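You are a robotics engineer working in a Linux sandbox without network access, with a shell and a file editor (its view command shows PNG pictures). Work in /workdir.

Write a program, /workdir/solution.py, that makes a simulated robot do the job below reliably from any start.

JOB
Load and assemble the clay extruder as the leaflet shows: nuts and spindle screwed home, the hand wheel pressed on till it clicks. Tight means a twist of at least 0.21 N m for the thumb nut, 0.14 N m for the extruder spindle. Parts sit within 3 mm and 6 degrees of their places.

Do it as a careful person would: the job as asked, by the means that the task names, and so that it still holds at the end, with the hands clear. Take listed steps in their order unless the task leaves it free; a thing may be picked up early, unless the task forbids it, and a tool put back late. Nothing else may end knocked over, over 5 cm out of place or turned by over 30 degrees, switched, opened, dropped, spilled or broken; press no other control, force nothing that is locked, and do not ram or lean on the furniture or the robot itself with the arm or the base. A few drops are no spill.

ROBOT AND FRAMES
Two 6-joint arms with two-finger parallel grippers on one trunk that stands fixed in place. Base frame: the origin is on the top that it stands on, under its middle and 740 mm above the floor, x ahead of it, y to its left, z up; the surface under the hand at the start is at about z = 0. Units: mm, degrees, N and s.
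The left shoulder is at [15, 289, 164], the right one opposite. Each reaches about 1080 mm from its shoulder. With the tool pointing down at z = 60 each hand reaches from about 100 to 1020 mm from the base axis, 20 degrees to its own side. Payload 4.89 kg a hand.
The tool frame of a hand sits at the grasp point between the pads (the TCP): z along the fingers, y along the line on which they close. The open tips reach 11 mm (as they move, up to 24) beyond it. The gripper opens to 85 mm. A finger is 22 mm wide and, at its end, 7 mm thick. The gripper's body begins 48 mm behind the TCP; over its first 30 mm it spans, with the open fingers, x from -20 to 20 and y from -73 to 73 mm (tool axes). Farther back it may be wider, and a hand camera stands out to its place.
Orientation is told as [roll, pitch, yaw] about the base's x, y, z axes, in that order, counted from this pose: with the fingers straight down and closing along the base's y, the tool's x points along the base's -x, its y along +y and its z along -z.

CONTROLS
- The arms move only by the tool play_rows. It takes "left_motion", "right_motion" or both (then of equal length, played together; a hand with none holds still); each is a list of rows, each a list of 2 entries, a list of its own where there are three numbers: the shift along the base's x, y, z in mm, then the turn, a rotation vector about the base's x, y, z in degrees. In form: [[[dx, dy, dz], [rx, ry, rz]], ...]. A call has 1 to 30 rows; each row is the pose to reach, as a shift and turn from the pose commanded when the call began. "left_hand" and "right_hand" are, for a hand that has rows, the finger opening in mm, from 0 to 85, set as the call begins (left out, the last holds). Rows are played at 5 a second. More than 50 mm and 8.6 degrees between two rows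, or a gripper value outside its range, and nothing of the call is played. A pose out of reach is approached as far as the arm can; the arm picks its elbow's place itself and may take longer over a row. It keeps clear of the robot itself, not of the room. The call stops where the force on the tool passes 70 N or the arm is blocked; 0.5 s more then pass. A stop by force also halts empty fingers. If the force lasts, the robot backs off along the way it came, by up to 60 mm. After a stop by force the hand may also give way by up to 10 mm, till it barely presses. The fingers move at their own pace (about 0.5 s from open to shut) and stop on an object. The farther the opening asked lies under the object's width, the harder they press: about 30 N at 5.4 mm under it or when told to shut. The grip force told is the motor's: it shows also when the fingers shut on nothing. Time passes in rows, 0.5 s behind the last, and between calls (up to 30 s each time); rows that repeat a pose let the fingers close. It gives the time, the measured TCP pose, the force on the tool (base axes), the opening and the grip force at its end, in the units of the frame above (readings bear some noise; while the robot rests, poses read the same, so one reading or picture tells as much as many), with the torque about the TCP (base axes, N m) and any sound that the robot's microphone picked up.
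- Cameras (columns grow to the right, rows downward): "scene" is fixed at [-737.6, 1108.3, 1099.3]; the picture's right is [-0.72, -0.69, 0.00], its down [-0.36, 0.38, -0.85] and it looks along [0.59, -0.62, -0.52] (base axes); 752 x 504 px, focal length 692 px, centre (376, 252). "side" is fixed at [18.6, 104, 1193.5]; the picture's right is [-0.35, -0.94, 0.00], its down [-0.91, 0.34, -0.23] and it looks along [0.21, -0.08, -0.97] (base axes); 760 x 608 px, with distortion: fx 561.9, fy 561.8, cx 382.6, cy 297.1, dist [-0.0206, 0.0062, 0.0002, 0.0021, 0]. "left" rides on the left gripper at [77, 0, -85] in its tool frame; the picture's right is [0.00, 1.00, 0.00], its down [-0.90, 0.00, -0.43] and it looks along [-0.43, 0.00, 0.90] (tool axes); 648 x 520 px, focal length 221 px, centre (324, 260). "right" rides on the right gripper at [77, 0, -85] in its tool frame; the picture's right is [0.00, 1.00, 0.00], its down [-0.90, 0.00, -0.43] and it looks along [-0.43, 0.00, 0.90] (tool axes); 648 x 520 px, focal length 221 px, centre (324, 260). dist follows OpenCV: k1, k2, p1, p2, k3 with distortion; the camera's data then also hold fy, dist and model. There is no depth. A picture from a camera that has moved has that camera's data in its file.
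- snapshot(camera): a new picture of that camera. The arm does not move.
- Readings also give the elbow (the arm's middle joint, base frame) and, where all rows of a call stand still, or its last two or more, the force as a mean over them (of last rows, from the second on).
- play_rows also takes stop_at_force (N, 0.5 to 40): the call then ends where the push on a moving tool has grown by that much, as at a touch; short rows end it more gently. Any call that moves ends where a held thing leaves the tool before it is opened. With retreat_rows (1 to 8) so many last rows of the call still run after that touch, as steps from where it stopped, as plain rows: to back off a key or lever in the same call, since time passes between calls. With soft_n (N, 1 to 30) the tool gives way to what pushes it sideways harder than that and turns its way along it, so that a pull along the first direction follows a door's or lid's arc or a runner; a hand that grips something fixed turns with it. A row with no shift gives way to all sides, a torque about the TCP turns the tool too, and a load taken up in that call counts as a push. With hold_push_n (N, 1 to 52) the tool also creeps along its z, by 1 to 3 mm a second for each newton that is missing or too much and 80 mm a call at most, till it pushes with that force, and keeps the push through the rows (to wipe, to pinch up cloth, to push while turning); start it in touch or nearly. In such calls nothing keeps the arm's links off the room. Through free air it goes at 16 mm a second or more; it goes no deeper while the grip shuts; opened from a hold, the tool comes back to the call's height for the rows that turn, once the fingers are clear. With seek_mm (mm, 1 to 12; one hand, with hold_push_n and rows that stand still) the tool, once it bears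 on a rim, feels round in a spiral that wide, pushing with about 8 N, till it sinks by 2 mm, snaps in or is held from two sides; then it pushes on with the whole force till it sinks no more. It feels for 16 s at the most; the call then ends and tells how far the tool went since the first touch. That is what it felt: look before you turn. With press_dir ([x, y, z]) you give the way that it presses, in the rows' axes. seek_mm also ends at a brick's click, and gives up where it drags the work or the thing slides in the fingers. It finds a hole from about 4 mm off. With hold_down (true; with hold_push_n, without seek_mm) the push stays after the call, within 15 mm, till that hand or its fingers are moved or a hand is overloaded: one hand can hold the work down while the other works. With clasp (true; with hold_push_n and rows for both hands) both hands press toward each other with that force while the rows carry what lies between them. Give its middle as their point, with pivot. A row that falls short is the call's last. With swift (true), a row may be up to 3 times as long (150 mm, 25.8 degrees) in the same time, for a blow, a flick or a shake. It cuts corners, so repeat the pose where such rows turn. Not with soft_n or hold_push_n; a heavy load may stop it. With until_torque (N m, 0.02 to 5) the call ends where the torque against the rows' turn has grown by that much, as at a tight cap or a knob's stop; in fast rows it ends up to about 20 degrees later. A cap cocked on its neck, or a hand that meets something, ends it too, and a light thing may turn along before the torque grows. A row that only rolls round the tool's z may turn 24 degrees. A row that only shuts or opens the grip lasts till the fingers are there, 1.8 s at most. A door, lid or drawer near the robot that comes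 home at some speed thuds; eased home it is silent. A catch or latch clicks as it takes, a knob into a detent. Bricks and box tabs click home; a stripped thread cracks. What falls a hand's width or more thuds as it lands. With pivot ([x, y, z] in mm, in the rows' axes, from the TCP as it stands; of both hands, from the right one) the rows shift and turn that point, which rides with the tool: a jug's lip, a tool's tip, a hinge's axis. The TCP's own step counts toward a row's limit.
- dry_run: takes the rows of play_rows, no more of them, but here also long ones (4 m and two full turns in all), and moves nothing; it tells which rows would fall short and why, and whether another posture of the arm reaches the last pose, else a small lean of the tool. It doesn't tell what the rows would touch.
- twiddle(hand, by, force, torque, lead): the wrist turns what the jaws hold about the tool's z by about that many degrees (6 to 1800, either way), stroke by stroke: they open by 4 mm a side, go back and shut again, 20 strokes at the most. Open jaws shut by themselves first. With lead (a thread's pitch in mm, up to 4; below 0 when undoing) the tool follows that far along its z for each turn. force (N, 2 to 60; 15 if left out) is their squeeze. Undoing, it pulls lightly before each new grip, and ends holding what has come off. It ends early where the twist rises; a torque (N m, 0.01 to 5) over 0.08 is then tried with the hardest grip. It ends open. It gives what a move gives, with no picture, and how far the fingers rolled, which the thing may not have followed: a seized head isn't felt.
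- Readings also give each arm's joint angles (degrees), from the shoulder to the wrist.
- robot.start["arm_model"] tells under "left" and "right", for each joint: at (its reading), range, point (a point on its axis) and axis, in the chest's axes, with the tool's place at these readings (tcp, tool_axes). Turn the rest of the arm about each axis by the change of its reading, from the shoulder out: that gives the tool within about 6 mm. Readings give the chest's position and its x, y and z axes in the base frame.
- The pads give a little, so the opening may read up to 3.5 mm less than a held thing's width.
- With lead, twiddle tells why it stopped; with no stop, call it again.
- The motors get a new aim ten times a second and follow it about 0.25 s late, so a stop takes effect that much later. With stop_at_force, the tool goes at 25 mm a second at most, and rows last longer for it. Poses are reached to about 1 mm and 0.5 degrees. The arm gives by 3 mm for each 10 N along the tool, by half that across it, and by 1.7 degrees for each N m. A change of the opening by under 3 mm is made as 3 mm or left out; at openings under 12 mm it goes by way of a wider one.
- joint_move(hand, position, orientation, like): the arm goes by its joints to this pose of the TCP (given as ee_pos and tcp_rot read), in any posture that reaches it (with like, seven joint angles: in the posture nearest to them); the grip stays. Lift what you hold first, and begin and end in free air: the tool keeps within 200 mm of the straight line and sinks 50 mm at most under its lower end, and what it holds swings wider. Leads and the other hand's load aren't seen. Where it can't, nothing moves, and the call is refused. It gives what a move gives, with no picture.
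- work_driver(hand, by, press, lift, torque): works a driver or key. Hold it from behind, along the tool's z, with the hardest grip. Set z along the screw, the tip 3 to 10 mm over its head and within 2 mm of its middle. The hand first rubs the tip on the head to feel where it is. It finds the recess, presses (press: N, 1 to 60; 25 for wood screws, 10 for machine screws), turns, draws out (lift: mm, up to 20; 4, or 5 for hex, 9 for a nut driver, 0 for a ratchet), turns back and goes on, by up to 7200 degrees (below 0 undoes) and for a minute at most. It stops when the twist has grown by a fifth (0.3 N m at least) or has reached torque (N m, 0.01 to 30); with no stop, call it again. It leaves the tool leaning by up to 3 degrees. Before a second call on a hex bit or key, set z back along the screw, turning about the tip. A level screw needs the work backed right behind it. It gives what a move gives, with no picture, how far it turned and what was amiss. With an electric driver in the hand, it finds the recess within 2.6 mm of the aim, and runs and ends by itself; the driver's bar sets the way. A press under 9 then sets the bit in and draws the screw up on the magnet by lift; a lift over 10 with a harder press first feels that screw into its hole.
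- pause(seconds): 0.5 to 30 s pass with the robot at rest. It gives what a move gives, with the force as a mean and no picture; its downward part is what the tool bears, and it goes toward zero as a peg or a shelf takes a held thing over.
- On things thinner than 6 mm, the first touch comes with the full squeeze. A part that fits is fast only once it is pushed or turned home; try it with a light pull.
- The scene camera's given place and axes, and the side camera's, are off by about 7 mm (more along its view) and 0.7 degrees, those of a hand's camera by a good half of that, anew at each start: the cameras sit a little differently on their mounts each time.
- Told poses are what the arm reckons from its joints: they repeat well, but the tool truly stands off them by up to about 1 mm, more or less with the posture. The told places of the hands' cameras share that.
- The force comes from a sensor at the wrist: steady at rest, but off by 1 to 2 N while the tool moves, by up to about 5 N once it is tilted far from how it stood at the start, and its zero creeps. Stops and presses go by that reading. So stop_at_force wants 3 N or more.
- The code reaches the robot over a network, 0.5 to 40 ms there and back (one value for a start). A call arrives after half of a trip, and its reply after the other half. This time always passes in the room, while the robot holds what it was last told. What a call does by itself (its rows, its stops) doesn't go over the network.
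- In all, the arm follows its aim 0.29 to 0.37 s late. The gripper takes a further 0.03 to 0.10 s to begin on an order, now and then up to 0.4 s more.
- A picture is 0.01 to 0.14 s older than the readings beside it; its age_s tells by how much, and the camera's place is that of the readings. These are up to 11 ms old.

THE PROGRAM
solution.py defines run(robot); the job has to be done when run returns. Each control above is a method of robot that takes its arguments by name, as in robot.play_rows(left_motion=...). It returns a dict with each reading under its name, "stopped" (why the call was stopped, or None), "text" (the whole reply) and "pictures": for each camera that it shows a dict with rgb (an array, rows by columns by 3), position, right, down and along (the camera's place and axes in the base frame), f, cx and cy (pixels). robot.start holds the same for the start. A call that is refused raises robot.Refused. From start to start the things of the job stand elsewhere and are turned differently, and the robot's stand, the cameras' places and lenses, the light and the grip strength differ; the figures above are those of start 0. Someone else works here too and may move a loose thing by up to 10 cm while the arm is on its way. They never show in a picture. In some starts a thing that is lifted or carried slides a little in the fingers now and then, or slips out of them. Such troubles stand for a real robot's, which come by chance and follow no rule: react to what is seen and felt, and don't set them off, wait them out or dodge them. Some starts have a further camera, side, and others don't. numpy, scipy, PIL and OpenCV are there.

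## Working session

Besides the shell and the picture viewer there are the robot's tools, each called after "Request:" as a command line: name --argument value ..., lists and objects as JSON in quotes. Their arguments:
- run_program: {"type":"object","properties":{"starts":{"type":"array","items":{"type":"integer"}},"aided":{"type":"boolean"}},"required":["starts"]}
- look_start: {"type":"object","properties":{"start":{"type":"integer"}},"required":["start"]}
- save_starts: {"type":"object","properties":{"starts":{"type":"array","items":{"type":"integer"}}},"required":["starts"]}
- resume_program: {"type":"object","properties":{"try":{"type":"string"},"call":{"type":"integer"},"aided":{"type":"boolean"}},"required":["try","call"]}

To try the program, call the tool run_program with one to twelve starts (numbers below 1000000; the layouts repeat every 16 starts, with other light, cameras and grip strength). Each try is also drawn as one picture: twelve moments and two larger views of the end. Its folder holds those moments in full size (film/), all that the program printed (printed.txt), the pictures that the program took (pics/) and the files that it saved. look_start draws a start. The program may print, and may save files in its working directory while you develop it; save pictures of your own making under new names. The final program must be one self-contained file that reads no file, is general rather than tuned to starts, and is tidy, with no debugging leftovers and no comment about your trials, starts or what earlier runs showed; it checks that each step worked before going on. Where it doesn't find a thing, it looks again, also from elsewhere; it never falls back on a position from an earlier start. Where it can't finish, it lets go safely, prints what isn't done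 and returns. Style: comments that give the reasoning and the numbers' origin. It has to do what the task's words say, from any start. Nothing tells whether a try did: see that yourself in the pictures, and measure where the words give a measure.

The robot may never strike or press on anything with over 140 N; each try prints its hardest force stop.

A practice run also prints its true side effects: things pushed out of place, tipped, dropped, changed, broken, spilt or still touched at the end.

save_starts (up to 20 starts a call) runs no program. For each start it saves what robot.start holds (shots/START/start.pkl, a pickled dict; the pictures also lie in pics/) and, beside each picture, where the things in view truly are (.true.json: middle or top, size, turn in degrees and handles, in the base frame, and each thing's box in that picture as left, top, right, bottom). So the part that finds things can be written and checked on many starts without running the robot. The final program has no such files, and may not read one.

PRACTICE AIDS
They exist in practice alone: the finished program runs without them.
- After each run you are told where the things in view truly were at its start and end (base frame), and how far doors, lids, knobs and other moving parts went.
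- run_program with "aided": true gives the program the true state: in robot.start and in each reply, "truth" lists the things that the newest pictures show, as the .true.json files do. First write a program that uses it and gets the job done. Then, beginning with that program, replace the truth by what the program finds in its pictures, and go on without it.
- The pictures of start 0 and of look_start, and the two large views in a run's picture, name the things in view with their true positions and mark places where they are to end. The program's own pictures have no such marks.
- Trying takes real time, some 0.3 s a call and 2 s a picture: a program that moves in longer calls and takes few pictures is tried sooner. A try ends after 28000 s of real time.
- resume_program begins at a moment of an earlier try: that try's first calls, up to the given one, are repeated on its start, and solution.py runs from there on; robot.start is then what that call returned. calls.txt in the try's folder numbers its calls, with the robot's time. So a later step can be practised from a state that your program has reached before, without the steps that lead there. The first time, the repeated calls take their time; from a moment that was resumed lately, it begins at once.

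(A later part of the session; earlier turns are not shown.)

```bash
cd /workdir && cat src/c_vision.py src/c_vision2.py
```

```text
# ---------------------------------------------------------------------------------------------
# Fitting shapes to pictures
# ---------------------------------------------------------------------------------------------

FINGER_ROW = 278    # the fingers cover the picture from here down, at any opening
FAINT_EDGE = 0.012  # relative contrast per pixel; grain stays below it, the clear barrel above


def sample(image, pixels):
    flat = pixels.reshape(-1, pixels.shape[-2], 2).astype(np.float32)
    values = cv2.remap(image, flat, None, cv2.INTER_LINEAR, borderMode=cv2.BORDER_REPLICATE)
    return values.reshape(pixels.shape[:-1] + image.shape[2:])


class View:
    """A hand camera's picture. The arm holds the camera's measured offset from its told place."""

    def __init__(self, picture, arm, between_fingers=False):
        self.arm, self.last_row = arm, 400 if between_fingers else FINGER_ROW
        axes = np.stack([picture[key] for key in ("right", "down", "along")], axis=1)
        self.told = Pose(picture["position"], Rotation.from_matrix(axes).as_matrix())
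        self.focal = np.array([picture["f"], picture.get("fy", picture["f"])])
        self.centre = np.array([picture["cx"], picture["cy"]]) - 0.5    # in array indices
        self.distortion = picture.get("dist")
        image = cv2.GaussianBlur(picture["rgb"][:self.last_row + 8].astype(np.float32), (0, 0), 0.7) + 4
        self.image = image / np.median(image[:FINGER_ROW], axis=(0, 1))     # the table turns grey
        # Colour counts for more than brightness, since shadows make edges of brightness only.
        mixed = self.image @ np.array([[1, 1, 1], [4, -4, 0], [0, -4, 4]], np.float32).T / 3
        light = cv2.GaussianBlur(mixed[..., 0], (0, 0), 6)[..., None] + 0.2
        self.slopes = [cv2.Scharr(mixed, -1, *way, scale=1 / 32) / light for way in ((1, 0), (0, 1))]

    @property
    def camera(self):
        return self.told @ self.arm.mount

    def project(self, points, camera=None):
        local = (camera or self.camera).into(points)
        flat = local[..., :2] / np.maximum(local[..., 2:], 1e-3)
        if self.distortion is not None:
            k1, k2, p1, p2, k3 = self.distortion
            flat = np.clip(flat, -2, 2)
            r2 = np.sum(flat ** 2, axis=-1, keepdims=True)
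            flat = (flat * (1 + r2 * (k1 + r2 * (k2 + r2 * k3)) + 2 * (flat @ (p2, p1))[..., None])
                    + r2 * (p2, p1))
        return flat * self.focal + self.centre

    def shows(self, pixels):
        return np.all((pixels > 3) & (pixels < (self.image.shape[1] - 4, self.last_row)), axis=-1)

    def trace(self, kind, pose, covers=()):
        """The visible edge points in the thing's frame, their pixels, and the normals there."""
        dashes = kind.outline(pose.into(self.camera.p))
        for solid in covers:
            dashes = dashes[~solid.hides(self.camera.p, pose.out_of(dashes[:, 0]))]
        pixels = self.project(pose.out_of(dashes))
        normals = unit((pixels[:, 1] - pixels[:, 0])[:, ::-1] * (1, -1) + 1e-12)
        return dashes[:, 0], pixels[:, 0], normals

    def contrast(self, pixels, normals):
        """How fast the colour changes across an edge, and along it."""
        dx, dy = (sample(slope, pixels) for slope in self.slopes)
        nx, ny = normals[..., :1].astype(np.float32), normals[..., 1:].astype(np.float32)
        return np.linalg.norm(dx * nx + dy * ny, axis=-1), np.linalg.norm(dy * nx - dx * ny, axis=-1)

    def nearest_edges(self, pixels, normals, reach):
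        """How far off along each normal a strong edge lies, and how surely it is one (0 to 1)."""
        steps = np.linspace(-reach - 0.5, reach + 0.5, 17)
        normals = normals[:, None]
        across, along = self.contrast(pixels[:, None] + steps[:, None] * normals, normals)
        peaks = (across[:, 1:-1] >= across[:, :-2]) & (across[:, 1:-1] > across[:, 2:])
        best = np.argmax(peaks * across[:, 1:-1] / (1 + (2 * steps[1:-1] / reach) ** 2), axis=1) + 1
        each = np.arange(len(best))
        before, peak, after = (across[each, best + shift] for shift in (-1, 0, 1))
        vertex = np.clip(0.5 * (before - after) / np.minimum(before - 2 * peak + after, -1e-6), -1, 1)
        sure = peaks.any(axis=1) * np.maximum(edgeness(peak, along[each, best]), 0)
        return steps[best] + vertex * (steps[1] - steps[0]), sure


def edgeness(across, along):
    """Near 1 on a clear edge that runs the right way, about 0 on grain and bare table."""
    return (across ** 2 - along ** 2) / (across ** 2 + along ** 2 + FAINT_EDGE ** 2)


def grid(reach, step):
    """Level shifts that cover a disc."""
    steps = np.arange(-(reach // step), reach // step + 1) * step
    return np.array([(x, y, 0.0) for x, y in itertools.product(steps, steps) if np.hypot(x, y) <= reach])


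def search(kind, poses, shifts, views, covers=()):
    """Of these poses, each under all these shifts, the one whose edges fit the pictures best."""
    scores = np.zeros((len(poses), len(shifts)))
    for view, (row, pose) in itertools.product(views, enumerate(poses)):
        points, _, normals = view.trace(kind, pose, covers)
        if len(points):
            thin = slice(None, None, len(points) // 130 + 1)
            pixels = view.project(pose.out_of(points[thin]) + shifts[:, None])
            across, along = view.contrast(pixels, normals[thin])
            strength = edgeness(across, along) * np.minimum(across / FAINT_EDGE + 2, 12) ** 0.5
            scores[row] += np.mean(strength * view.shows(pixels), axis=1)
    row, column = np.unravel_index(np.argmax(scores), scores.shape)
    return poses[row].shifted(shifts[column])


def fit(kind, pose, views, leeway, axes=np.eye(3), covers=(), calibrate=False, reaches=(2.5, 1.5, 1.5)):
    """Draw the outline onto the edges in the pictures, by robust least squares.

    leeway tells how far the pose may be off: three shifts and three turns along axes, 0 where it
    is known. With calibrate, the camera's mount is fitted too. Returns the pose, and the share
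    of the outline that lies on edges.
    """
    arm = views[0].arm
    mount_leeway = (3, 3, 7, 0.3, 0.3, 0.3) if calibrate else (0,) * 6      # as the task gives it
    basis = np.array([row for row in np.diag([*leeway, *mount_leeway]) if row.any()], float).reshape(-1, 12)
    start, mount, x, quality = pose, arm.mount, np.zeros(len(basis)), 0.0

    def state(x):
        step = x @ basis
        return start.nudged(step[:6], axes), mount.nudged(step[6:])

    for reach in reaches:
        nearby = [state(x + 1e-3 * row) for row in np.eye(len(x))]
        misses, weights, slopes = [], [], []
        for view in views:
            points, pixels, normals = view.trace(kind, pose, covers)
            points, pixels, normals = (a[view.shows(pixels)] for a in (points, pixels, normals))
            if len(points):
                miss, sure = view.nearest_edges(pixels, normals, reach)
                moved = [view.project(p.out_of(points), view.told @ m if calibrate else None)
                         for p, m in nearby]
                slopes.append(np.sum((np.reshape(moved, (len(x), *pixels.shape)) - pixels) * normals, -1))
                misses.append(miss)
                weights.append(sure)
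        if not misses:
            return pose, 0.0
        miss, sure, slope = np.concatenate(misses), np.concatenate(weights), np.hstack(slopes) * 1e3
        step = np.zeros(len(x))
        for _ in range(5):
            weight = sure / (1 + ((miss - step @ slope) / (0.3 * reach)) ** 2)
            # Neighbouring points err alike, so each counts as if it were good to one pixel.
            step = np.linalg.solve(slope * weight @ slope.T + np.eye(len(x)), slope * weight @ miss - x)
        x = x + step
        quality = np.mean(sure / (1 + ((miss - step @ slope) / 0.7) ** 4))
        pose, arm.mount = state(x)
    return pose, quality


# ---------------------------------------------------------------------------------------------
# Finding things
# ---------------------------------------------------------------------------------------------

CELL = 3
MAP = np.stack(np.meshgrid(np.arange(-130, 720, CELL), np.arange(-670, 670, CELL), 12, indexing="ij"),
               axis=-1)[:, :, 0].astype(float)      # the reachable table, at the parts' mid-height


def hue_of(colour):
    return np.log(colour[..., [0, 2]] / colour[..., 1:2])


def top_view(views, covers):
    """The table from above: hue against the surroundings, and how busy with edges each spot is.

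    The median over the views removes glints, the arms and their shadows.
    """
    layers = []
    for view in views:
        eye, pixels = view.camera.p, view.project(MAP)
        seen = view.shows(pixels) & (np.linalg.norm(MAP - eye, axis=-1) < 1.75 * eye[2])
        for solid in covers:
            seen[seen] = ~solid.hides(eye, MAP[seen])
        busy = cv2.GaussianBlur(np.hypot(*view.slopes)[..., 0], (0, 0), 1.5)
        layer = np.dstack([hue_of(sample(view.image, pixels)), sample(busy, pixels)])
        layers.append(np.where(seen[..., None], layer, np.inf))
    layers = np.sort(layers, axis=0)
    count = np.isfinite(layers).sum(axis=0, keepdims=True)
    median = np.nan_to_num(np.take_along_axis(layers, count // 2, axis=0)[0], posinf=0)
    coarse = np.clip(median * 400 + 128, 0, 255).astype(np.uint8)
    return (median - (cv2.medianBlur(coarse, 61) - 128.0) / 400) * (count[0] > 0)


def blurred(values, sigma):
    return cv2.GaussianBlur(values.astype(np.float32), (0, 0), sigma / CELL)


def likeness(kind, top, taken, by_hue=True):
    """How much the table looks like this kind of thing around each cell, from 0 to about 1."""
    free = np.all([solid.distance(MAP) > 8 for solid in taken], axis=0)
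    busy, radius = np.clip(top[..., 2] / 0.04, 0, 1) * free, max(kind.solids[0].half[:2])
    if kind is SPINDLE:     # it mirrors the table's hue, but its fluted head is busy, and wider than a line
        return blurred(cv2.erode(np.float32(busy), cv2.getStructuringElement(cv2.MORPH_ELLIPSE, (5, 5))), 6)
    if not by_hue:          # blurred so much that a rim has its peak in the middle
        return blurred(busy, 0.75 * radius)
    if kind is BARREL:      # it tints the table green, and more or less grey as the light falls
        alike = np.clip(top[..., :2] @ (-1, -0.2) / 0.035, 0, 1)
    else:
        size = np.linalg.norm(kind.hue)
        share = top[..., :2] @ kind.hue / size ** 2
        stray = np.linalg.norm(top[..., :2] - np.minimum(share, 2)[..., None] * kind.hue, axis=-1)
        alike = np.clip(share / 0.7, 0, 1) * np.exp(-(stray / (0.3 * size + 0.02)) ** 2)
    return blurred(alike * free, radius / 2) * np.minimum(1, 8 * blurred(busy, 15))


def peaks(values, count):
    """The places of the highest values on the map, at least 25 mm apart."""
    values = values.copy()
    for _ in range(count):
        place = MAP[np.unravel_index(np.argmax(values), values.shape)]
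        if values.max() < 0.1:
            return
        yield place
        values[np.linalg.norm(MAP - place, axis=-1) < 25] = 0


def nearest_views(views, point, covers, count=6):
    clear = [view for view in views if view.shows(view.project(point))
             and not any(solid.hides(view.camera.p, point) for solid in covers)]
    return sorted(clear, key=lambda view: np.linalg.norm(view.camera.p - point))[:count]


def resting_poses(kind, place, tilt, height):
    """Such poses with the thing's body over this place, turned in steps of about 3 mm at its ends."""
    angles = range(0, 360, 8) if tilt % 180 else np.arange(0, kind.period or 1, 200 / max(kind.solids[0].half[:2]))
    poses = [Pose(height * UP, spin(angle) @ turn((0, tilt, 0))) for angle in angles]
    return [pose.shifted((place - kind.middle(pose)) * (1, 1, 0)) for pose in poses]


def find(kind, alike, views, covers, fallen=False):
    """Poses at the peaks of a likeness map, the likeliest first; only plain ones, unless it has fallen."""
    matches = []
    reach, step = (26, 2) if kind in (YOKE, STAND, SPINDLE, BARREL) else (12, 1.5)
    for place in peaks(alike, 2 if kind in (YOKE, STAND) else 7):
        near, fits = nearest_views(views, place, covers), []
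        if len(near) < 2:
            continue
        for rest in kind.rests if fallen else kind.rests[:1]:
            pose = search(kind, resting_poses(kind, place, *rest), grid(reach, step), near, covers)
            fits.append(fit(kind, pose, near, (3, 3, 0, 0, 0, 5), covers=covers, reaches=(3, 2, 1.5))[::-1])
        quality, pose = max(fits, key=SCORE)
        if fallen or quality > kind.plain:
            # An outline may stray onto some long edge nearby, so the look of the place counts too.
            cell = np.argmin(np.linalg.norm(MAP - kind.middle(pose), axis=-1))
            matches.append((quality * min(1, alike.flat[cell] / 0.3), pose))
        if quality > kind.plain + 0.2 and not fallen:     # more than a thing of any other shape gets
            break
    return [pose for _, pose in sorted(matches, key=SCORE, reverse=True)]


def still_there(thing, views, covers):
    near = nearest_views(views, thing.kind.middle(thing.pose), covers)
    return len(near) > 1 and fit(thing.kind, thing.pose, near, (2, 2, 0, 0, 0, 0), covers=covers)[1] > thing.kind.plain


def fallen_pose(kind, place, reach, views, covers, solids):
    """The likeliest pose of a thing on the level of this place: any way up, or leaning on an edge.

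    Each edge point that shows counts for a pose, and each that doesn't against it. So a collar or
    an inlay tells which side is up. Returns None if no plain pose rests on the solids.
    """
    fits, radius = [(0, None)], min(kind.solids[0].half[:2])
    most_gap = 12 if place[2] else 2.5      # the stand's model lacks some of what a thing may rest on
    for (tilt, height), lean in itertools.product(kind.rests, (0, 15)):
        height += place[2] + radius * np.sin(np.radians(lean))
        pose = search(kind, resting_poses(kind, place, tilt + lean, height), grid(reach, 1.5), views, covers)
        pose, quality = fit(kind, pose, views, (3, 3, 2, 4, 4, 4), covers=covers, reaches=(5, 4, 3, 2, 1.5, 1.5))
        if -2 < min(solid.distance(kind.hull(pose)).min() for solid in solids) < most_gap:
            count = sum(len(view.trace(kind, pose, covers)[0]) for view in views)
            fits.append((count * (quality - kind.plain), pose))
    return max(fits, key=SCORE)[1]


def find_leaflet(views):
    """The leaflet's pose, or None. Its card lies where every view shows print, and faces the robot."""
    face = CARD.pose.out_of(np.array(list(itertools.product([0], range(-195, 196, 30), range(-140, 101, 48)))))
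    places = MAP[150::5, 70:-70:5].reshape(-1, 1, 3) * (1, 1, 0)    # beyond the stand
    angles = range(-40, 41, 8)
    points = np.concatenate([places + face @ spin(angle).T for angle in angles])
    least = np.full(points.shape[:2], np.inf)
    for view in views:
        printed = cv2.blur(np.float32(np.hypot(*view.slopes)[..., 0] > 0.02), (25, 25))
        pixels = view.project(points)
        least = np.fmin(least, np.where(view.shows(pixels), np.minimum(sample(printed, pixels), 0.2), np.inf))
    row, column = divmod(np.argmax(np.nan_to_num(least, posinf=0.08).sum(axis=1)), len(places))
    poses = [Pose(places[column, 0], spin(angles[row] + change)) for change in range(-8, 9)]
    pose = search(LEAFLET, poses, grid(40, 2.5), views)
    pose, quality = fit(LEAFLET, pose, views, (5, 5, 0, 0, 0, 1), reaches=(4, 2.5, 1.5))
    return pose if quality > LEAFLET.plain else None


def calibrate(stand, views):
    """Fit one camera's mount and the stand's pose together; returns the quality of the fit."""
    arm, fits = views[0].arm, []
    # The outline can catch on a neighbouring edge, so a poor fit is begun again from other offsets.
    for offset in np.vstack([np.zeros(3), np.diag([4, 4, 9]), -np.diag([4, 4, 9])]):
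        arm.mount = Pose(offset)
        pose, quality = fit(STAND, stand, views, (10, 10, 0, 0, 0, 5), calibrate=True,
                            reaches=(8, 6, 4, 3, 2, 1.5, 1.5, 1.5))
        fits.append((quality, pose, arm.mount))
        if quality > 0.6:
            break
    quality, arm.stand, arm.mount = max(fits, key=SCORE)
    return quality
```

```bash
cd /workdir && cat src/d_motion.py
```

```text
# ---------------------------------------------------------------------------------------------
# Moving an arm
# ---------------------------------------------------------------------------------------------

TABLE = box(4000, 4000, -100, 0)
TRAVEL_GAP = 14     # kept from all things while crossing the table: survey error plus cut corners
LEAST_GAP = 0.5     # on the slow way in and out; the hand's model has its own margins


def fingertip(opening):
    """How far the tips reach beyond the TCP: the fingers swing on links of 57.5 mm."""
    return np.sqrt(57.5 ** 2 - (opening / 2 - 5.7) ** 2) - 33


def hand_balls(opening):
    """Balls (x, y, z, radius) in the tool frame that cover the hand, more amply toward the back."""
    y, z = opening / 2, fingertip(opening)
    finger = [(x, y + 3.5, z - 3.5, 3.5) for x in (-7.5, 0, 7.5)]
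    finger += [(x, y + 7, z - back, 7.5) for x in (-5, 5) for back in (13, 23, 33)]
    finger += [(x, y + 17, z - 53, 16) for x in (-7, 7)]
    finger += [(0, 25, -72, 24), (0, 53, -80, 25)]
    body = [(0, 0, -back, 46) for back in (112, 145, 178)]
    fittings = [(-40, 0, -100, 29), (55, 0, -112, 20), (81, 0, -96, 28)]    # side box and camera
    mirrored = [(x, -y, z, radius) for x, y, z, radius in finger]
    return np.array(finger + mirrored + body + fittings)


class Arm:
    """One arm: its shape, collision-free routes, and the robot's calls that move it.

    The link lengths and joint ranges are those of robot.start["arm_model"]. They serve to keep
    the wrist off the room; whether the robot is in its own way is left to dry_run.
    """

    def __init__(self, robot, name):
        self.robot, self.name, self.reply = robot, name, robot.start
        self.side = 1 if name == "left" else -1
        self.base = np.array([60.0, 420.0 * self.side, 164.0])
        self.mount = Pose()     # the camera's true place, seen from its told one
        self.stand = None       # the stand's pose as this arm reckons it
        self.sounds = ""        # heard since it last took a part

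    def reading(self, key):
        return self.reply[f"{self.name}_{key}"]

    @property
    def pose(self):
        angles = Rotation.from_euler("xyz", self.reading("tcp_rot"), degrees=True)
        return Pose(self.reading("ee_pos"), angles.as_matrix() @ DOWN)

    def wrist(self, p, axis):
        """The wrist's centre, the arm's forward and sideways directions, and joint 5's axis."""
        centre = p - 242 * axis
        x, y, _ = centre - self.base
        heading = np.arctan2(y, x) + self.side * np.arcsin(min(1.0, 134 / np.hypot(x, y)))
        forward = np.array([np.cos(heading), np.sin(heading), 0])
        sideways = np.array([-forward[1], forward[0], 0])
        return centre, forward, sideways, unit(np.cross(axis, sideways))

    def roll(self, pose):
        """The last joint's angle, counted like yaw."""
        hinge = self.wrist(pose.p, pose.axis)[3]
        return np.degrees(np.arctan2(-hinge @ pose.R[:, 1], -hinge @ pose.R[:, 0]))

    def rolled(self, p, roll, axis=-UP):
        """The pose with this tool axis and this angle of the last joint."""
        x = -self.wrist(np.array(p, float), axis)[3]
        return Pose(p, np.stack([x, np.cross(axis, x), axis], axis=1) @ spin(-roll))

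    def forearm_end(self, pose):
        """Joint 4's place, and how far it is ahead of the shoulder and above it."""
        centre, forward, _, hinge = self.wrist(pose.p, pose.axis)
        bend = centre - 100 * hinge
        return bend, (bend - self.base) @ forward, (bend - self.base)[2]

    def strained(self, pose):
        """Whether the arm is near a singular posture here, or near the end of a joint's range."""
        centre, forward, sideways, _ = self.wrist(pose.p, pose.axis)
        return (abs(pose.axis @ sideways) > 0.9 or (centre - self.base) @ forward < 60
                or not 130 < np.hypot(*self.forearm_end(pose)[1:]) < 790 or abs(self.roll(pose)) > 168)

    def link_balls(self, pose):
        """Balls that cover wrist and forearm, with the elbow up."""
        centre, forward, sideways, _ = self.wrist(pose.p, pose.axis)
        bend, ahead, above = self.forearm_end(pose)
        span = np.clip(np.hypot(ahead, above), 34, 816)
        lift = np.arctan2(above, ahead) + np.arccos((425 ** 2 - 392 ** 2 + span ** 2) / (850 * span))
        elbow = self.base + 425 * (np.cos(lift) * forward + np.sin(lift) * UP)
        forearm = np.linspace(bend + 127 * self.side * sideways, elbow, 6)
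        centres = np.vstack([centre, bend, (centre + bend) / 2, (bend + forearm[0]) / 2, forearm])
        return np.column_stack([centres, np.full(len(centres), 70)])

    def gaps(self, poses, opening, solids, load=()):
        """The least gap to each solid over these poses; load holds points in the tool frame."""
        hand = np.vstack([hand_balls(opening)] + [(*point, 2) for point in load])
        balls = np.vstack([self.link_balls(pose) for pose in poses]
                          + [np.column_stack([pose.out_of(hand[:, :3]), hand[:, 3]]) for pose in poses])
        return np.array([(solid.distance(balls[:, :3]) - balls[:, 3]).min() for solid in solids])

    def line(self, start, end, step=40):
        """Poses from after start to end; the last joint turns the way that its range allows."""
        rolls = self.roll(start), self.roll(end)
        count = int(np.linalg.norm(end.p - start.p) / step + 1)
        while True:
            poses = [self.rolled(start.p + s * (end.p - start.p), rolls[0] + s * (rolls[1] - rolls[0]),
                                 unit(start.axis + s * (end.axis - start.axis)))
                     for s in np.arange(1, count + 1) / count]
            widest = max(turn_between(a.R, b.R) for a, b in zip([start] + poses, poses))
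            if widest < 8.3 or count > 150:       # a row may turn by 8.6 degrees
                return poses
            count = int(count * widest / 8) + 1

    def rows(self, poses):
        """The poses as rows, counted from where the tool is, with no jump at half a turn."""
        now, rows, last = self.pose, [], np.zeros(3)
        for pose in poses:
            vector = Rotation.from_matrix(pose.R @ now.R.T).as_rotvec(degrees=True)
            if np.linalg.norm(vector - last) > 180 and np.linalg.norm(vector) > 1:
                vector = vector - 360 * unit(vector)
            rows.append([(pose.p - now.p).tolist(), vector.tolist()])
            last = vector
        return {f"{self.name}_motion": rows}

    def reaches(self, legs):
        """Ask the robot whether it can follow these legs; each is thinned to fit 30 rows."""
        poses = []
        for leg in legs:
            poses += leg[::-1][::-(-len(leg) // (30 // len(legs)))][::-1]
        try:
            return "every row is in reach" in self.robot.dry_run(**self.rows(poses))["text"]
        except self.robot.Refused:
            return False

    def legs(self, corners):
        return [self.line(a, b) for a, b in zip(corners, corners[1:])]

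    def hub(self, height, roll=0):
        """A pose well away from the mast and both arm bases, where the tool can turn freely."""
        return self.rolled((360, 170 * self.side, height), roll)

    def could_reach(self, poses):
        """Whether the robot can take these poses in turn when it comes from well above."""
        above = poses[0].raised(max(0, 330 - poses[0].p[2]))
        start = self.pose.raised(max(0, 330 - self.pose.p[2]))
        return self.reaches(self.legs([self.pose, start, self.hub(330, self.roll(above)), above] + poses))

    def routes(self, end):
        """Ways up, across and down to end: the low and direct ones first, then those by the hub.

        The last ones set the tool upright as it rises, which gets it out of a strained posture.
        """
        start = self.pose
        lowest = max(start.p[2], end.p[2])
        heights = [lowest] + [z for z in range(130, 431, 50) if z > lowest]
        for way, height in itertools.product(("direct", "hub", "upright"), heights):
            tops = [pose.raised(height - pose.p[2]) for pose in (start, end)]
            if way == "upright":
                tops[0] = self.rolled(tops[0].p, self.roll(start))
            hubs = [self.hub(height, self.roll(top)) for top in tops if way != "direct"]
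            yield self.legs([start, tops[0]] + hubs + [tops[1], end])

    def route(self, end, solids, load):
        """The legs of the first way that clears everything, or None."""
        start, opening = self.pose, self.reading("opening")
        if self.strained(end):
            return None
        if np.linalg.norm(end.p[:2] - start.p[:2]) < 12 and turn_between(start.R, end.R) < 8:
            legs = self.legs([start, end])
            if self.gaps(legs[0], opening, solids).min() > LEAST_GAP and self.reaches(legs):
                return legs
        for legs in self.routes(end):
            across = legs[0][-1:] + sum(legs[1:-1], [])
            ends = legs[-1] + (legs[0] if turn_between(start.R, across[0].R) > 1 else [])
            if (not any(map(self.strained, itertools.dropwhile(self.strained, across + legs[-1])))
                    and self.gaps(across, opening, solids, load).min() > TRAVEL_GAP
                    and self.gaps(ends, opening, solids).min() > LEAST_GAP and self.reaches(legs)):
                return legs
        return None

    def call(self, control, **arguments):
        """Run a control of the robot; returns why it was stopped, or None."""
        try:
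            self.reply = getattr(self.robot, control)(**arguments)
        except self.robot.Refused as refusal:
            raise Failure(f"the robot refused a move ({refusal})") from refusal
        self.sounds += str(self.reply.get("heard", ""))
        return self.reply["stopped"]

    def follow(self, poses, **options):
        for first in range(0, len(poses), 30):
            stopped = self.call("play_rows", **self.rows(poses[first:first + 30]), **options)
            if stopped:
                return stopped
        return None

    def slide(self, end, step=20, **options):
        """A straight move; returns why it was stopped, or None."""
        return self.follow(self.line(self.pose, end, step), **options)

    def settle(self, pose):
        """Take out the millimetre by which a move misses its pose."""
        for _ in range(3):
            if np.linalg.norm(pose.p - self.pose.p) < 0.25 and turn_between(pose.R, self.pose.R) < 0.2:
                return
            self.slide(pose)

    def travel(self, end, solids, load=()):
        legs = self.route(end, solids, load)
        if legs is None:
            raise NoWay(f"the {self.name} hand finds no free way")
        for leg in legs:
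            idle = len(leg) == 1 and np.linalg.norm(leg[0].p - self.pose.p) < 2 and leg is not legs[-1]
            if not idle and self.follow(self.line(self.pose, leg[-1])):
                raise Failure(f"the {self.name} hand was stopped on its way: {self.reply['stopped']}")

    def grip(self, opening):
        self.follow([self.pose] * 3, **{f"{self.name}_hand": float(np.clip(opening, 0, 85))})

    def look(self, between_fingers=False):
        picture = self.robot.snapshot(camera=self.name)["pictures"][self.name]
        return View(picture, self, between_fingers)

    def holds(self, width):
        """The fingers press at this width; on nothing they reach the opening asked."""
        return abs(self.reading("opening") - width) < 3 and self.reading("finger_force") > 8

    def feel(self, end, force=5):
        """Move at 10 mm a second, and tell whether something was touched on the way."""
        return self.slide(end, step=2, stop_at_force=force) is not None

    def push(self, force, **options):
        """Press straight down for a second, or for as long as a seek takes."""
        self.follow([self.pose] * 5, hold_push_n=force, press_dir=[0, 0, -1], **options)
```

```bash
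cd /workdir && sed -n 1,330p src/e_job.py
```

```text
# ---------------------------------------------------------------------------------------------
# The job
# ---------------------------------------------------------------------------------------------

@dataclass
class Step:
    """How one part is held and where it goes. Heights are those of its origin, over the table."""
    kind: Kind
    width: float        # the opening that the fingers read on it
    grip: float         # the middle of the pads' contact, over its origin
    depth: float        # how far the tips reach beyond that
    rim: float          # here it would meet the rim, if it were off its place
    release: float      # here it is let go
    home: float         # here it ends
    ledge: float        # the top of the stand so far, on which it may land if it slips
    y: float = 0        # its place along the stand
    spin: float = 0
    play: float = 0     # its seat leaves it this much room to each side
    pitch: float = 0    # of its thread
    torque: float = 0   # a third more than the task's least, for the sensor's noise
    endwise: bool = False       # held by its two ends
    along: float = 0            # held this far off its middle

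    def other_holds(self, lying):
        """Holds that only serve to take the part away from something that is in a finger's way."""
        if self.kind is YOKE:
            return [replace(self, along=along) for along in (-35, 35)]
        length = np.ptp(self.kind.hull(Pose())[:, 2]) + 1
        return [replace(self, width=length, grip=length / 2, endwise=True)] if lying else []


@dataclass
class Move:
    """One lift of a part, to its seat or to a spare place."""
    step: Step
    held: Pose          # the part in the tool's frame
    goal: Pose
    rest: tuple         # how it is laid on the table; None if it goes to its seat

    @property
    def tool(self):
        return self.goal @ self.held.inverse()


# The fingers don't fit into the barrel: billets and piston are let go 9 mm inside its mouth.
STEPS = [
    Step(DIE, 34.8, 8.5, 4, 66, 63, 63, 66),
    Step(BARREL, 44.8, 60, 12, 75, 66, 66, 66),
    Step(PINK, 33.3, 16, 5, 140, 131, 75, 136, play=2),
    Step(YELLOW, 33.3, 16, 5, 140, 131, 97, 136, play=2),
    Step(PISTON, 34.8, 15, 4.5, 140, 132, 119.5, 136, play=1),
    Step(YOKE, 30, 6, 3.5, 168.5, 140, 140, 168, spin=90),
    Step(NUT, 27.8, 11, 5.5, 168.5, 158.5, 150, 150, y=-50, pitch=1.3, torque=0.28),
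    Step(NUT, 27.8, 11, 5.5, 168.5, 158.5, 150, 150, y=50, pitch=1.3, torque=0.28),
    Step(SPINDLE, 25.5, 0, 8, 201.5, 200.5, 190.5, 150, pitch=2.5, torque=0.2),
    Step(WHEEL, 49.6, 11, 7, 211, 200, 199, 166),
]

SQUEEZE = 6     # under the part's width, the fingers press with their full 30 N
HOVER = 60      # back from a grasp, the camera sees the whole part above the fingers
ROOMS = ((18, 4), (9, LEAST_GAP))       # opening over the part's width, and gap to others: ample, then tight
UNKNOWN = box(4000, 4000, -100, 270)    # until the table is surveyed: nothing on it is taller
# Places (x, y, yaw) of the left hand, mirrored for the right, from which the cameras cover the table.
OUTLOOKS = [(440, 150, 0), (260, 120, 0), (340, 330, 0), (280, 130, -90), (280, 280, 90), (300, 270, 140)]


def heading(vector):
    return np.degrees(np.arctan2(vector[1], vector[0]))


def grasps(step, pose, lean, turning):
    """Tool poses that close level across the part, leaning about the line on which they close."""
    lying = pose.lean > 45
    if lying:       # to be stood up, it has to be taken from the side of its top
        yaws = heading(pose.axis) + 90 * step.endwise + np.array([0] if turning else [0, 180])
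    elif step.kind is YOKE:
        yaws = heading(pose.R[:, 0]) + np.array([0, 180])
    else:
        yaws = range(0, 360, 15)
    # A leaning pad, 22 mm wide, takes the part 6 mm from the corner that is the lower one where
    # there is least room. The corner that is lower now stays 2.5 mm off the table.
    aside = 5 * np.sign(lean) * (-1 if lying and turning and step.kind is not SPINDLE else 1)
    sine, cosine = np.sin(np.radians(lean)), np.cos(np.radians(lean))
    middle = pose.out_of(np.array([step.along, 0, step.grip]))
    middle[2] = max(middle[2], 2.5 + 11 * abs(sine) - aside * sine + step.depth * cosine)
    for yaw in yaws:
        R = spin(yaw) @ turn((0, lean, 0)) @ DOWN
        yield Pose(middle + R @ (aside, 0, step.depth - fingertip(step.width)), R)


def in_hand(step, pose, tool):
    """The part's pose in the tool frame, once the pads have turned it square to their faces."""
    seen = tool.inverse() @ pose
    axis = unit(seen.axis * ((0, 1, 0) if step.endwise else (1, 0, 1)))
    return Pose(seen.out_of(step.grip * UP) - step.grip * axis, turn(np.degrees(np.cross(seen.axis, axis))) @ seen.R)


def leans_for(swing):
    """The leans at which to take a part that is to be swung up by this angle, the best first.

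    The hand can't lie flat over the table, so it leans about half of the swing to take the part,
    and the rest, the other way, to set it down.
    """
    return swing / 2 + np.array([-5, 3, 10, 17]) if swing else (0, 20, -20, 35, -35, 45)


class Job:
    def __init__(self, robot):
        self.arms = [Arm(robot, "left"), Arm(robot, "right")]
        self.arm = self.arms[1]     # the arm at work; the other is parked
        self.fixtures = []          # stand, leaflet and wall
        self.loose = []             # as last seen
        self.fitted = []
        self.surveys = 0

    # ----- Getting about

    def covers(self):
        return MAST + ARM_FEET + solids_of(self.fixtures + self.fitted)

    def obstacles(self, but=None):
        if not self.fixtures:
            return [UNKNOWN]
        return [TABLE] + self.covers() + solids_of(thing for thing in self.loose if thing is not but)

    def park(self):
        self.arm.travel(self.arm.rolled((400, 430 * self.arm.side, 330), 0), self.obstacles())

    def use(self, arm):
        if arm is not self.arm:
            self.park()
            self.arm = arm

    def arms_for(self, place):
        """The arms that work here, the nearer first. Both reach the middle, so don't change for little."""
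        arms = self.arms[::1 if place[1] + 60 * self.arm.side > 0 else -1]
        return [arm for arm in arms if place[1] * arm.side > -220]

    def views_from(self, poses):
        """Pictures from those of the poses that the arm can get to."""
        views = []
        for pose in poses:
            try:
                self.arm.travel(pose, self.obstacles())
            except NoWay:
                continue
            views.append(self.arm.look())
        return views

    # ----- Looking

    def survey(self):
        """Pictures of the whole table, each time from other places."""
        shift = ((0, 0, 0), (45, 40, 25), (-30, -45, -25))[self.surveys % 3]
        self.surveys += 1
        views = []
        for arm in sorted(self.arms, key=lambda arm: arm is not self.arm):
            self.use(arm)
            views += self.views_from(Pose((x, y * arm.side, 320), spin(yaw * arm.side) @ DOWN)
                                     for x, y, yaw in np.add(OUTLOOKS, shift))
        return views

    def circle_stand(self):
        """Pictures of the stand from all round and from two heights, which tell the camera's mount."""
        centre = self.arm.stand.p
        poses = [self.arm.rolled(centre + height * UP, roll)
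                 for roll, height in zip((0, -75, -150, 150, 75, 20), (215, 265) * 3)]
        return self.views_from(pose.shifted(-35 * pose.R[:, 0]) for pose in poses)

    def views_around(self, point, rolls):
        """A picture of this point at each of these angles of the last joint, from as near as there is room."""
        views, now = [], self.arm.roll(self.arm.pose)
        for roll in sorted(rolls, key=lambda roll: abs(roll - now)):
            for height in (0, 60, 120):
                near = self.views_from([self.arm.rolled(point + height * UP, roll)])
                views += near
                if near:
                    break
        return views

    def opaque(self):
        return solids_of(thing for thing in self.fixtures + self.fitted if not thing.kind.clear)

    def examine(self, kind, place, reach):
        """The pose of a fallen part on the level of this place, from three sides; None if it isn't there."""
        self.use(self.arms_for(place)[0])
        views = self.views_around(place + 120 * UP, (-120, 0, 120))
        under = [thing for thing in self.fixtures[:1] + self.fitted + self.loose if not thing.kind.clear]
        pose = fallen_pose(kind, place, reach, views, MAST + self.opaque(), [TABLE] + solids_of(under)) if views else None
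        self.note("examined", Thing(kind, pose), place)
        return pose

    def missing(self):
        kinds = list(LOOSE)
        for thing in self.fitted + self.loose:
            kinds.remove(thing.kind)
        return kinds

    def take_stock(self, views, fallen=None):
        """Find what is no longer known to be in its place; things of the fallen kind may lie any way up."""
        covers = self.covers()
        top = top_view(views, covers)
        top[OVER_TABLE.placed(self.arm.stand).distance(MAP) > 0] = 0
        self.loose = [thing for thing in self.loose if still_there(thing, views, covers)]
        for by_hue in (True, False):        # a glint can wash out a thing's hue
            for kind in self.missing():
                alike = likeness(kind, top, covers + solids_of(self.loose), by_hue)
                poses = find(kind, alike, views, covers, kind is fallen)
                if kind is fallen:
                    places = [kind.middle(pose) * (1, 1, 0) for pose in poses[:2]]
                    poses = filter(None, (self.examine(kind, place, 24) for place in places))
                self.loose += [Thing(kind, pose) for pose in itertools.islice(poses, 1)]

    def calibrated(self, stand, views):
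        owns = [[view for view in views if view.arm is arm] for arm in self.arms]
        return all(own and calibrate(stand, own) > 0.45 for own in owns)

    def get_bearings(self):
        """Find stand and leaflet from high up; after that the hands may come closer."""
        self.use(self.arms[0])
        views, covers = [], self.covers()
        for _ in range(3):
            views += self.survey()
            stands = find(STAND, likeness(STAND, top_view(views, covers), covers), views, covers)
            stand = stands and Pose(stands[0].p, spin((heading(stands[0].R[:, 0]) + 90) % 180 - 90))
            leaflet = stand and self.calibrated(stand, views) and find_leaflet(views)
            if leaflet:
                break
        else:
            raise Failure("the stand or the leaflet is not to be seen")
        self.fixtures = [Thing(STAND, self.arm.stand), Thing(LEAFLET, leaflet), Thing(WALL, self.arm.stand)]
        for arm in sorted(self.arms, key=lambda arm: arm is not self.arm):
            self.use(arm)
            views += self.circle_stand()
        if not self.calibrated(self.arm.stand, views):
            raise Failure("the cameras can't be calibrated on the stand")
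        self.fixtures[0].pose = self.arm.stand
        self.take_stock(views)
        if self.missing():
            self.take_stock(views + self.survey())

    def locate(self, thing):
        """Measure a thing from the hover over it."""
        kind, views, covers = thing.kind, [self.arm.look()], self.covers()
        turns = range(-6, 7, 3) if kind.period or thing.pose.lean > 45 else [0]
        poses = [Pose(thing.pose.p, spin(angle) @ thing.pose.R) for angle in turns]
        pose = search(kind, poses, grid(9, 1), views, covers)
        pose, quality = fit(kind, pose, views, (3, 3, 0, 0, 0, 4 * (len(turns) > 1)), covers=covers)
        self.note("located", thing, round(quality, 2), pose.p - thing.pose.p)
        if quality < min(0.25, 0.8 * kind.plain):
            raise Failure(f"the {kind.name} isn't where it was seen")
        thing.pose = pose

    def seat(self, step, height, angle=0):
        return self.arm.stand @ Pose((0, step.y, height), spin(step.spin + angle))

    def inspect(self, step, expected):
        """The pose of the part on or near its seat, from two opposite sides; None if it isn't there.

        The parts under it have outlines like its own, so one that isn't expected has to show better.
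        """
        arm, kind, home = self.arm, step.kind, self.seat(step, step.home)
        above = np.array([*home.p[:2], max(215, step.release + 90)])
        views = self.views_around(above, (-60, 120) if arm.roll(arm.pose) > 0 else (60, -120))
        if not views:
            raise Failure("the stand can't be looked at")
        covers = self.opaque()
        heights = np.arange(-1, step.rim - step.home + 3, 1.5)
        shifts = np.concatenate([grid(5, 1) + height * UP for height in heights])
        poses = [self.seat(step, step.home, angle) for angle in np.arange(0, kind.period % 180 or 1, 6)]
        pose = search(kind, poses, shifts, views, covers)
        pose, quality = fit(kind, pose, views, (2, 2, 2, 2, 2, 4 * bool(kind.period)), covers=covers)
        self.note("quality", None, round(quality, 2))
        return pose if quality > (0.8 * kind.plain if expected else max(0.35, 1.2 * kind.plain)) else None

    # ----- Planning

    def ranked(self, arm, thing, tools, openings, approach, gap):
        """The tool poses whose approach keeps this gap from all things; those with most room first."""
        rated, solids = [], self.obstacles(but=thing)
        for tool in tools:
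            poses = approach(tool)
            if not any(map(arm.strained, poses)):
                gaps = np.min([arm.gaps(poses, opening, solids) for opening in openings], axis=0)
                if gaps[0] > LEAST_GAP and gaps[1:].min() > gap:        # the table comes first
                    crowding = np.sum(np.maximum(0, 15 - gaps[1:]) ** 2)
                    rated.append((crowding + abs(arm.roll(tool)) / 20, tool))
        return [tool for _, tool in sorted(rated, key=SCORE)]

    def picks(self, arm, thing, step, pose, lean, swing, room=ROOMS[0]):
        """The free grasps of a part with this pose, from whose hover the mast doesn't hide it."""
        def approach(tool):
            return [tool, tool.backed(HOVER / 2), tool.backed(HOVER)]

        def in_sight(tool):
            eye = tool.backed(HOVER).out_of(np.array([77, 0, -85]))     # the camera, as the task gives it
            return not any(solid.hides(eye, pose.p + ring(15, 5, 6)).any() for solid in MAST)

        tools = filter(in_sight, grasps(step, pose, lean, swing > 0))
        return self.ranked(arm, thing, tools, [step.width + room[0]], approach, room[1])

    def spare_spots(self, arm, thing):
        """The three best places on the open table. 480 mm from its base, the arm can lean every way."""
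        spots = np.array(list(itertools.product(range(200, 561, 20), range(-360, 361, 20), [12])), float)
        room = np.min([solid.distance(spots) for solid in self.obstacles(but=thing)[1:]], axis=0)
        reach, way = (np.linalg.norm((spots - place)[:, :2], axis=1) for place in (arm.base, arm.stand.p))
        score = np.minimum(room, 90) - 0.2 * np.abs(reach - 480) - 0.05 * way
        for _ in range(3):
            spot = spots[np.argmax(score)]
            yield spot
            score[np.linalg.norm(spots - spot, axis=1) < 60] = -np.inf

    def laid(self, thing, held, spot, rest):
        """Free poses of the held part at this spot, swung to this rest about the line of closing."""
        (tilt, height), solids = rest, self.obstacles(but=thing)[1:]
        # The least lean of the hand that brings the part to this tilt.
        swung = [turn((0, lean, 0)) @ DOWN @ held.R for lean in sorted(range(-90, 91), key=abs)]
        R = min(swung, key=lambda R: round(abs(Pose(R=R).tilt - tilt)))
        for angle in range(0, 360, 20):
            pose = Pose((*spot[:2], height), spin(angle) @ R)
            hull = thing.kind.hull(pose)
            if abs(pose.tilt - tilt) < 1 and min(solid.distance(hull).min() for solid in solids) > TRAVEL_GAP:
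                yield pose

    def can_go_on(self, arm, thing, pose):
        """Whether a part that is laid down so can be taken the way that its next move needs."""
        swing = min(90, thing.kind.rest_like(pose)[0])
        picks = self.picks(arm, thing, STEPS[len(self.fitted)], pose, swing and leans_for(swing)[1], swing)
```

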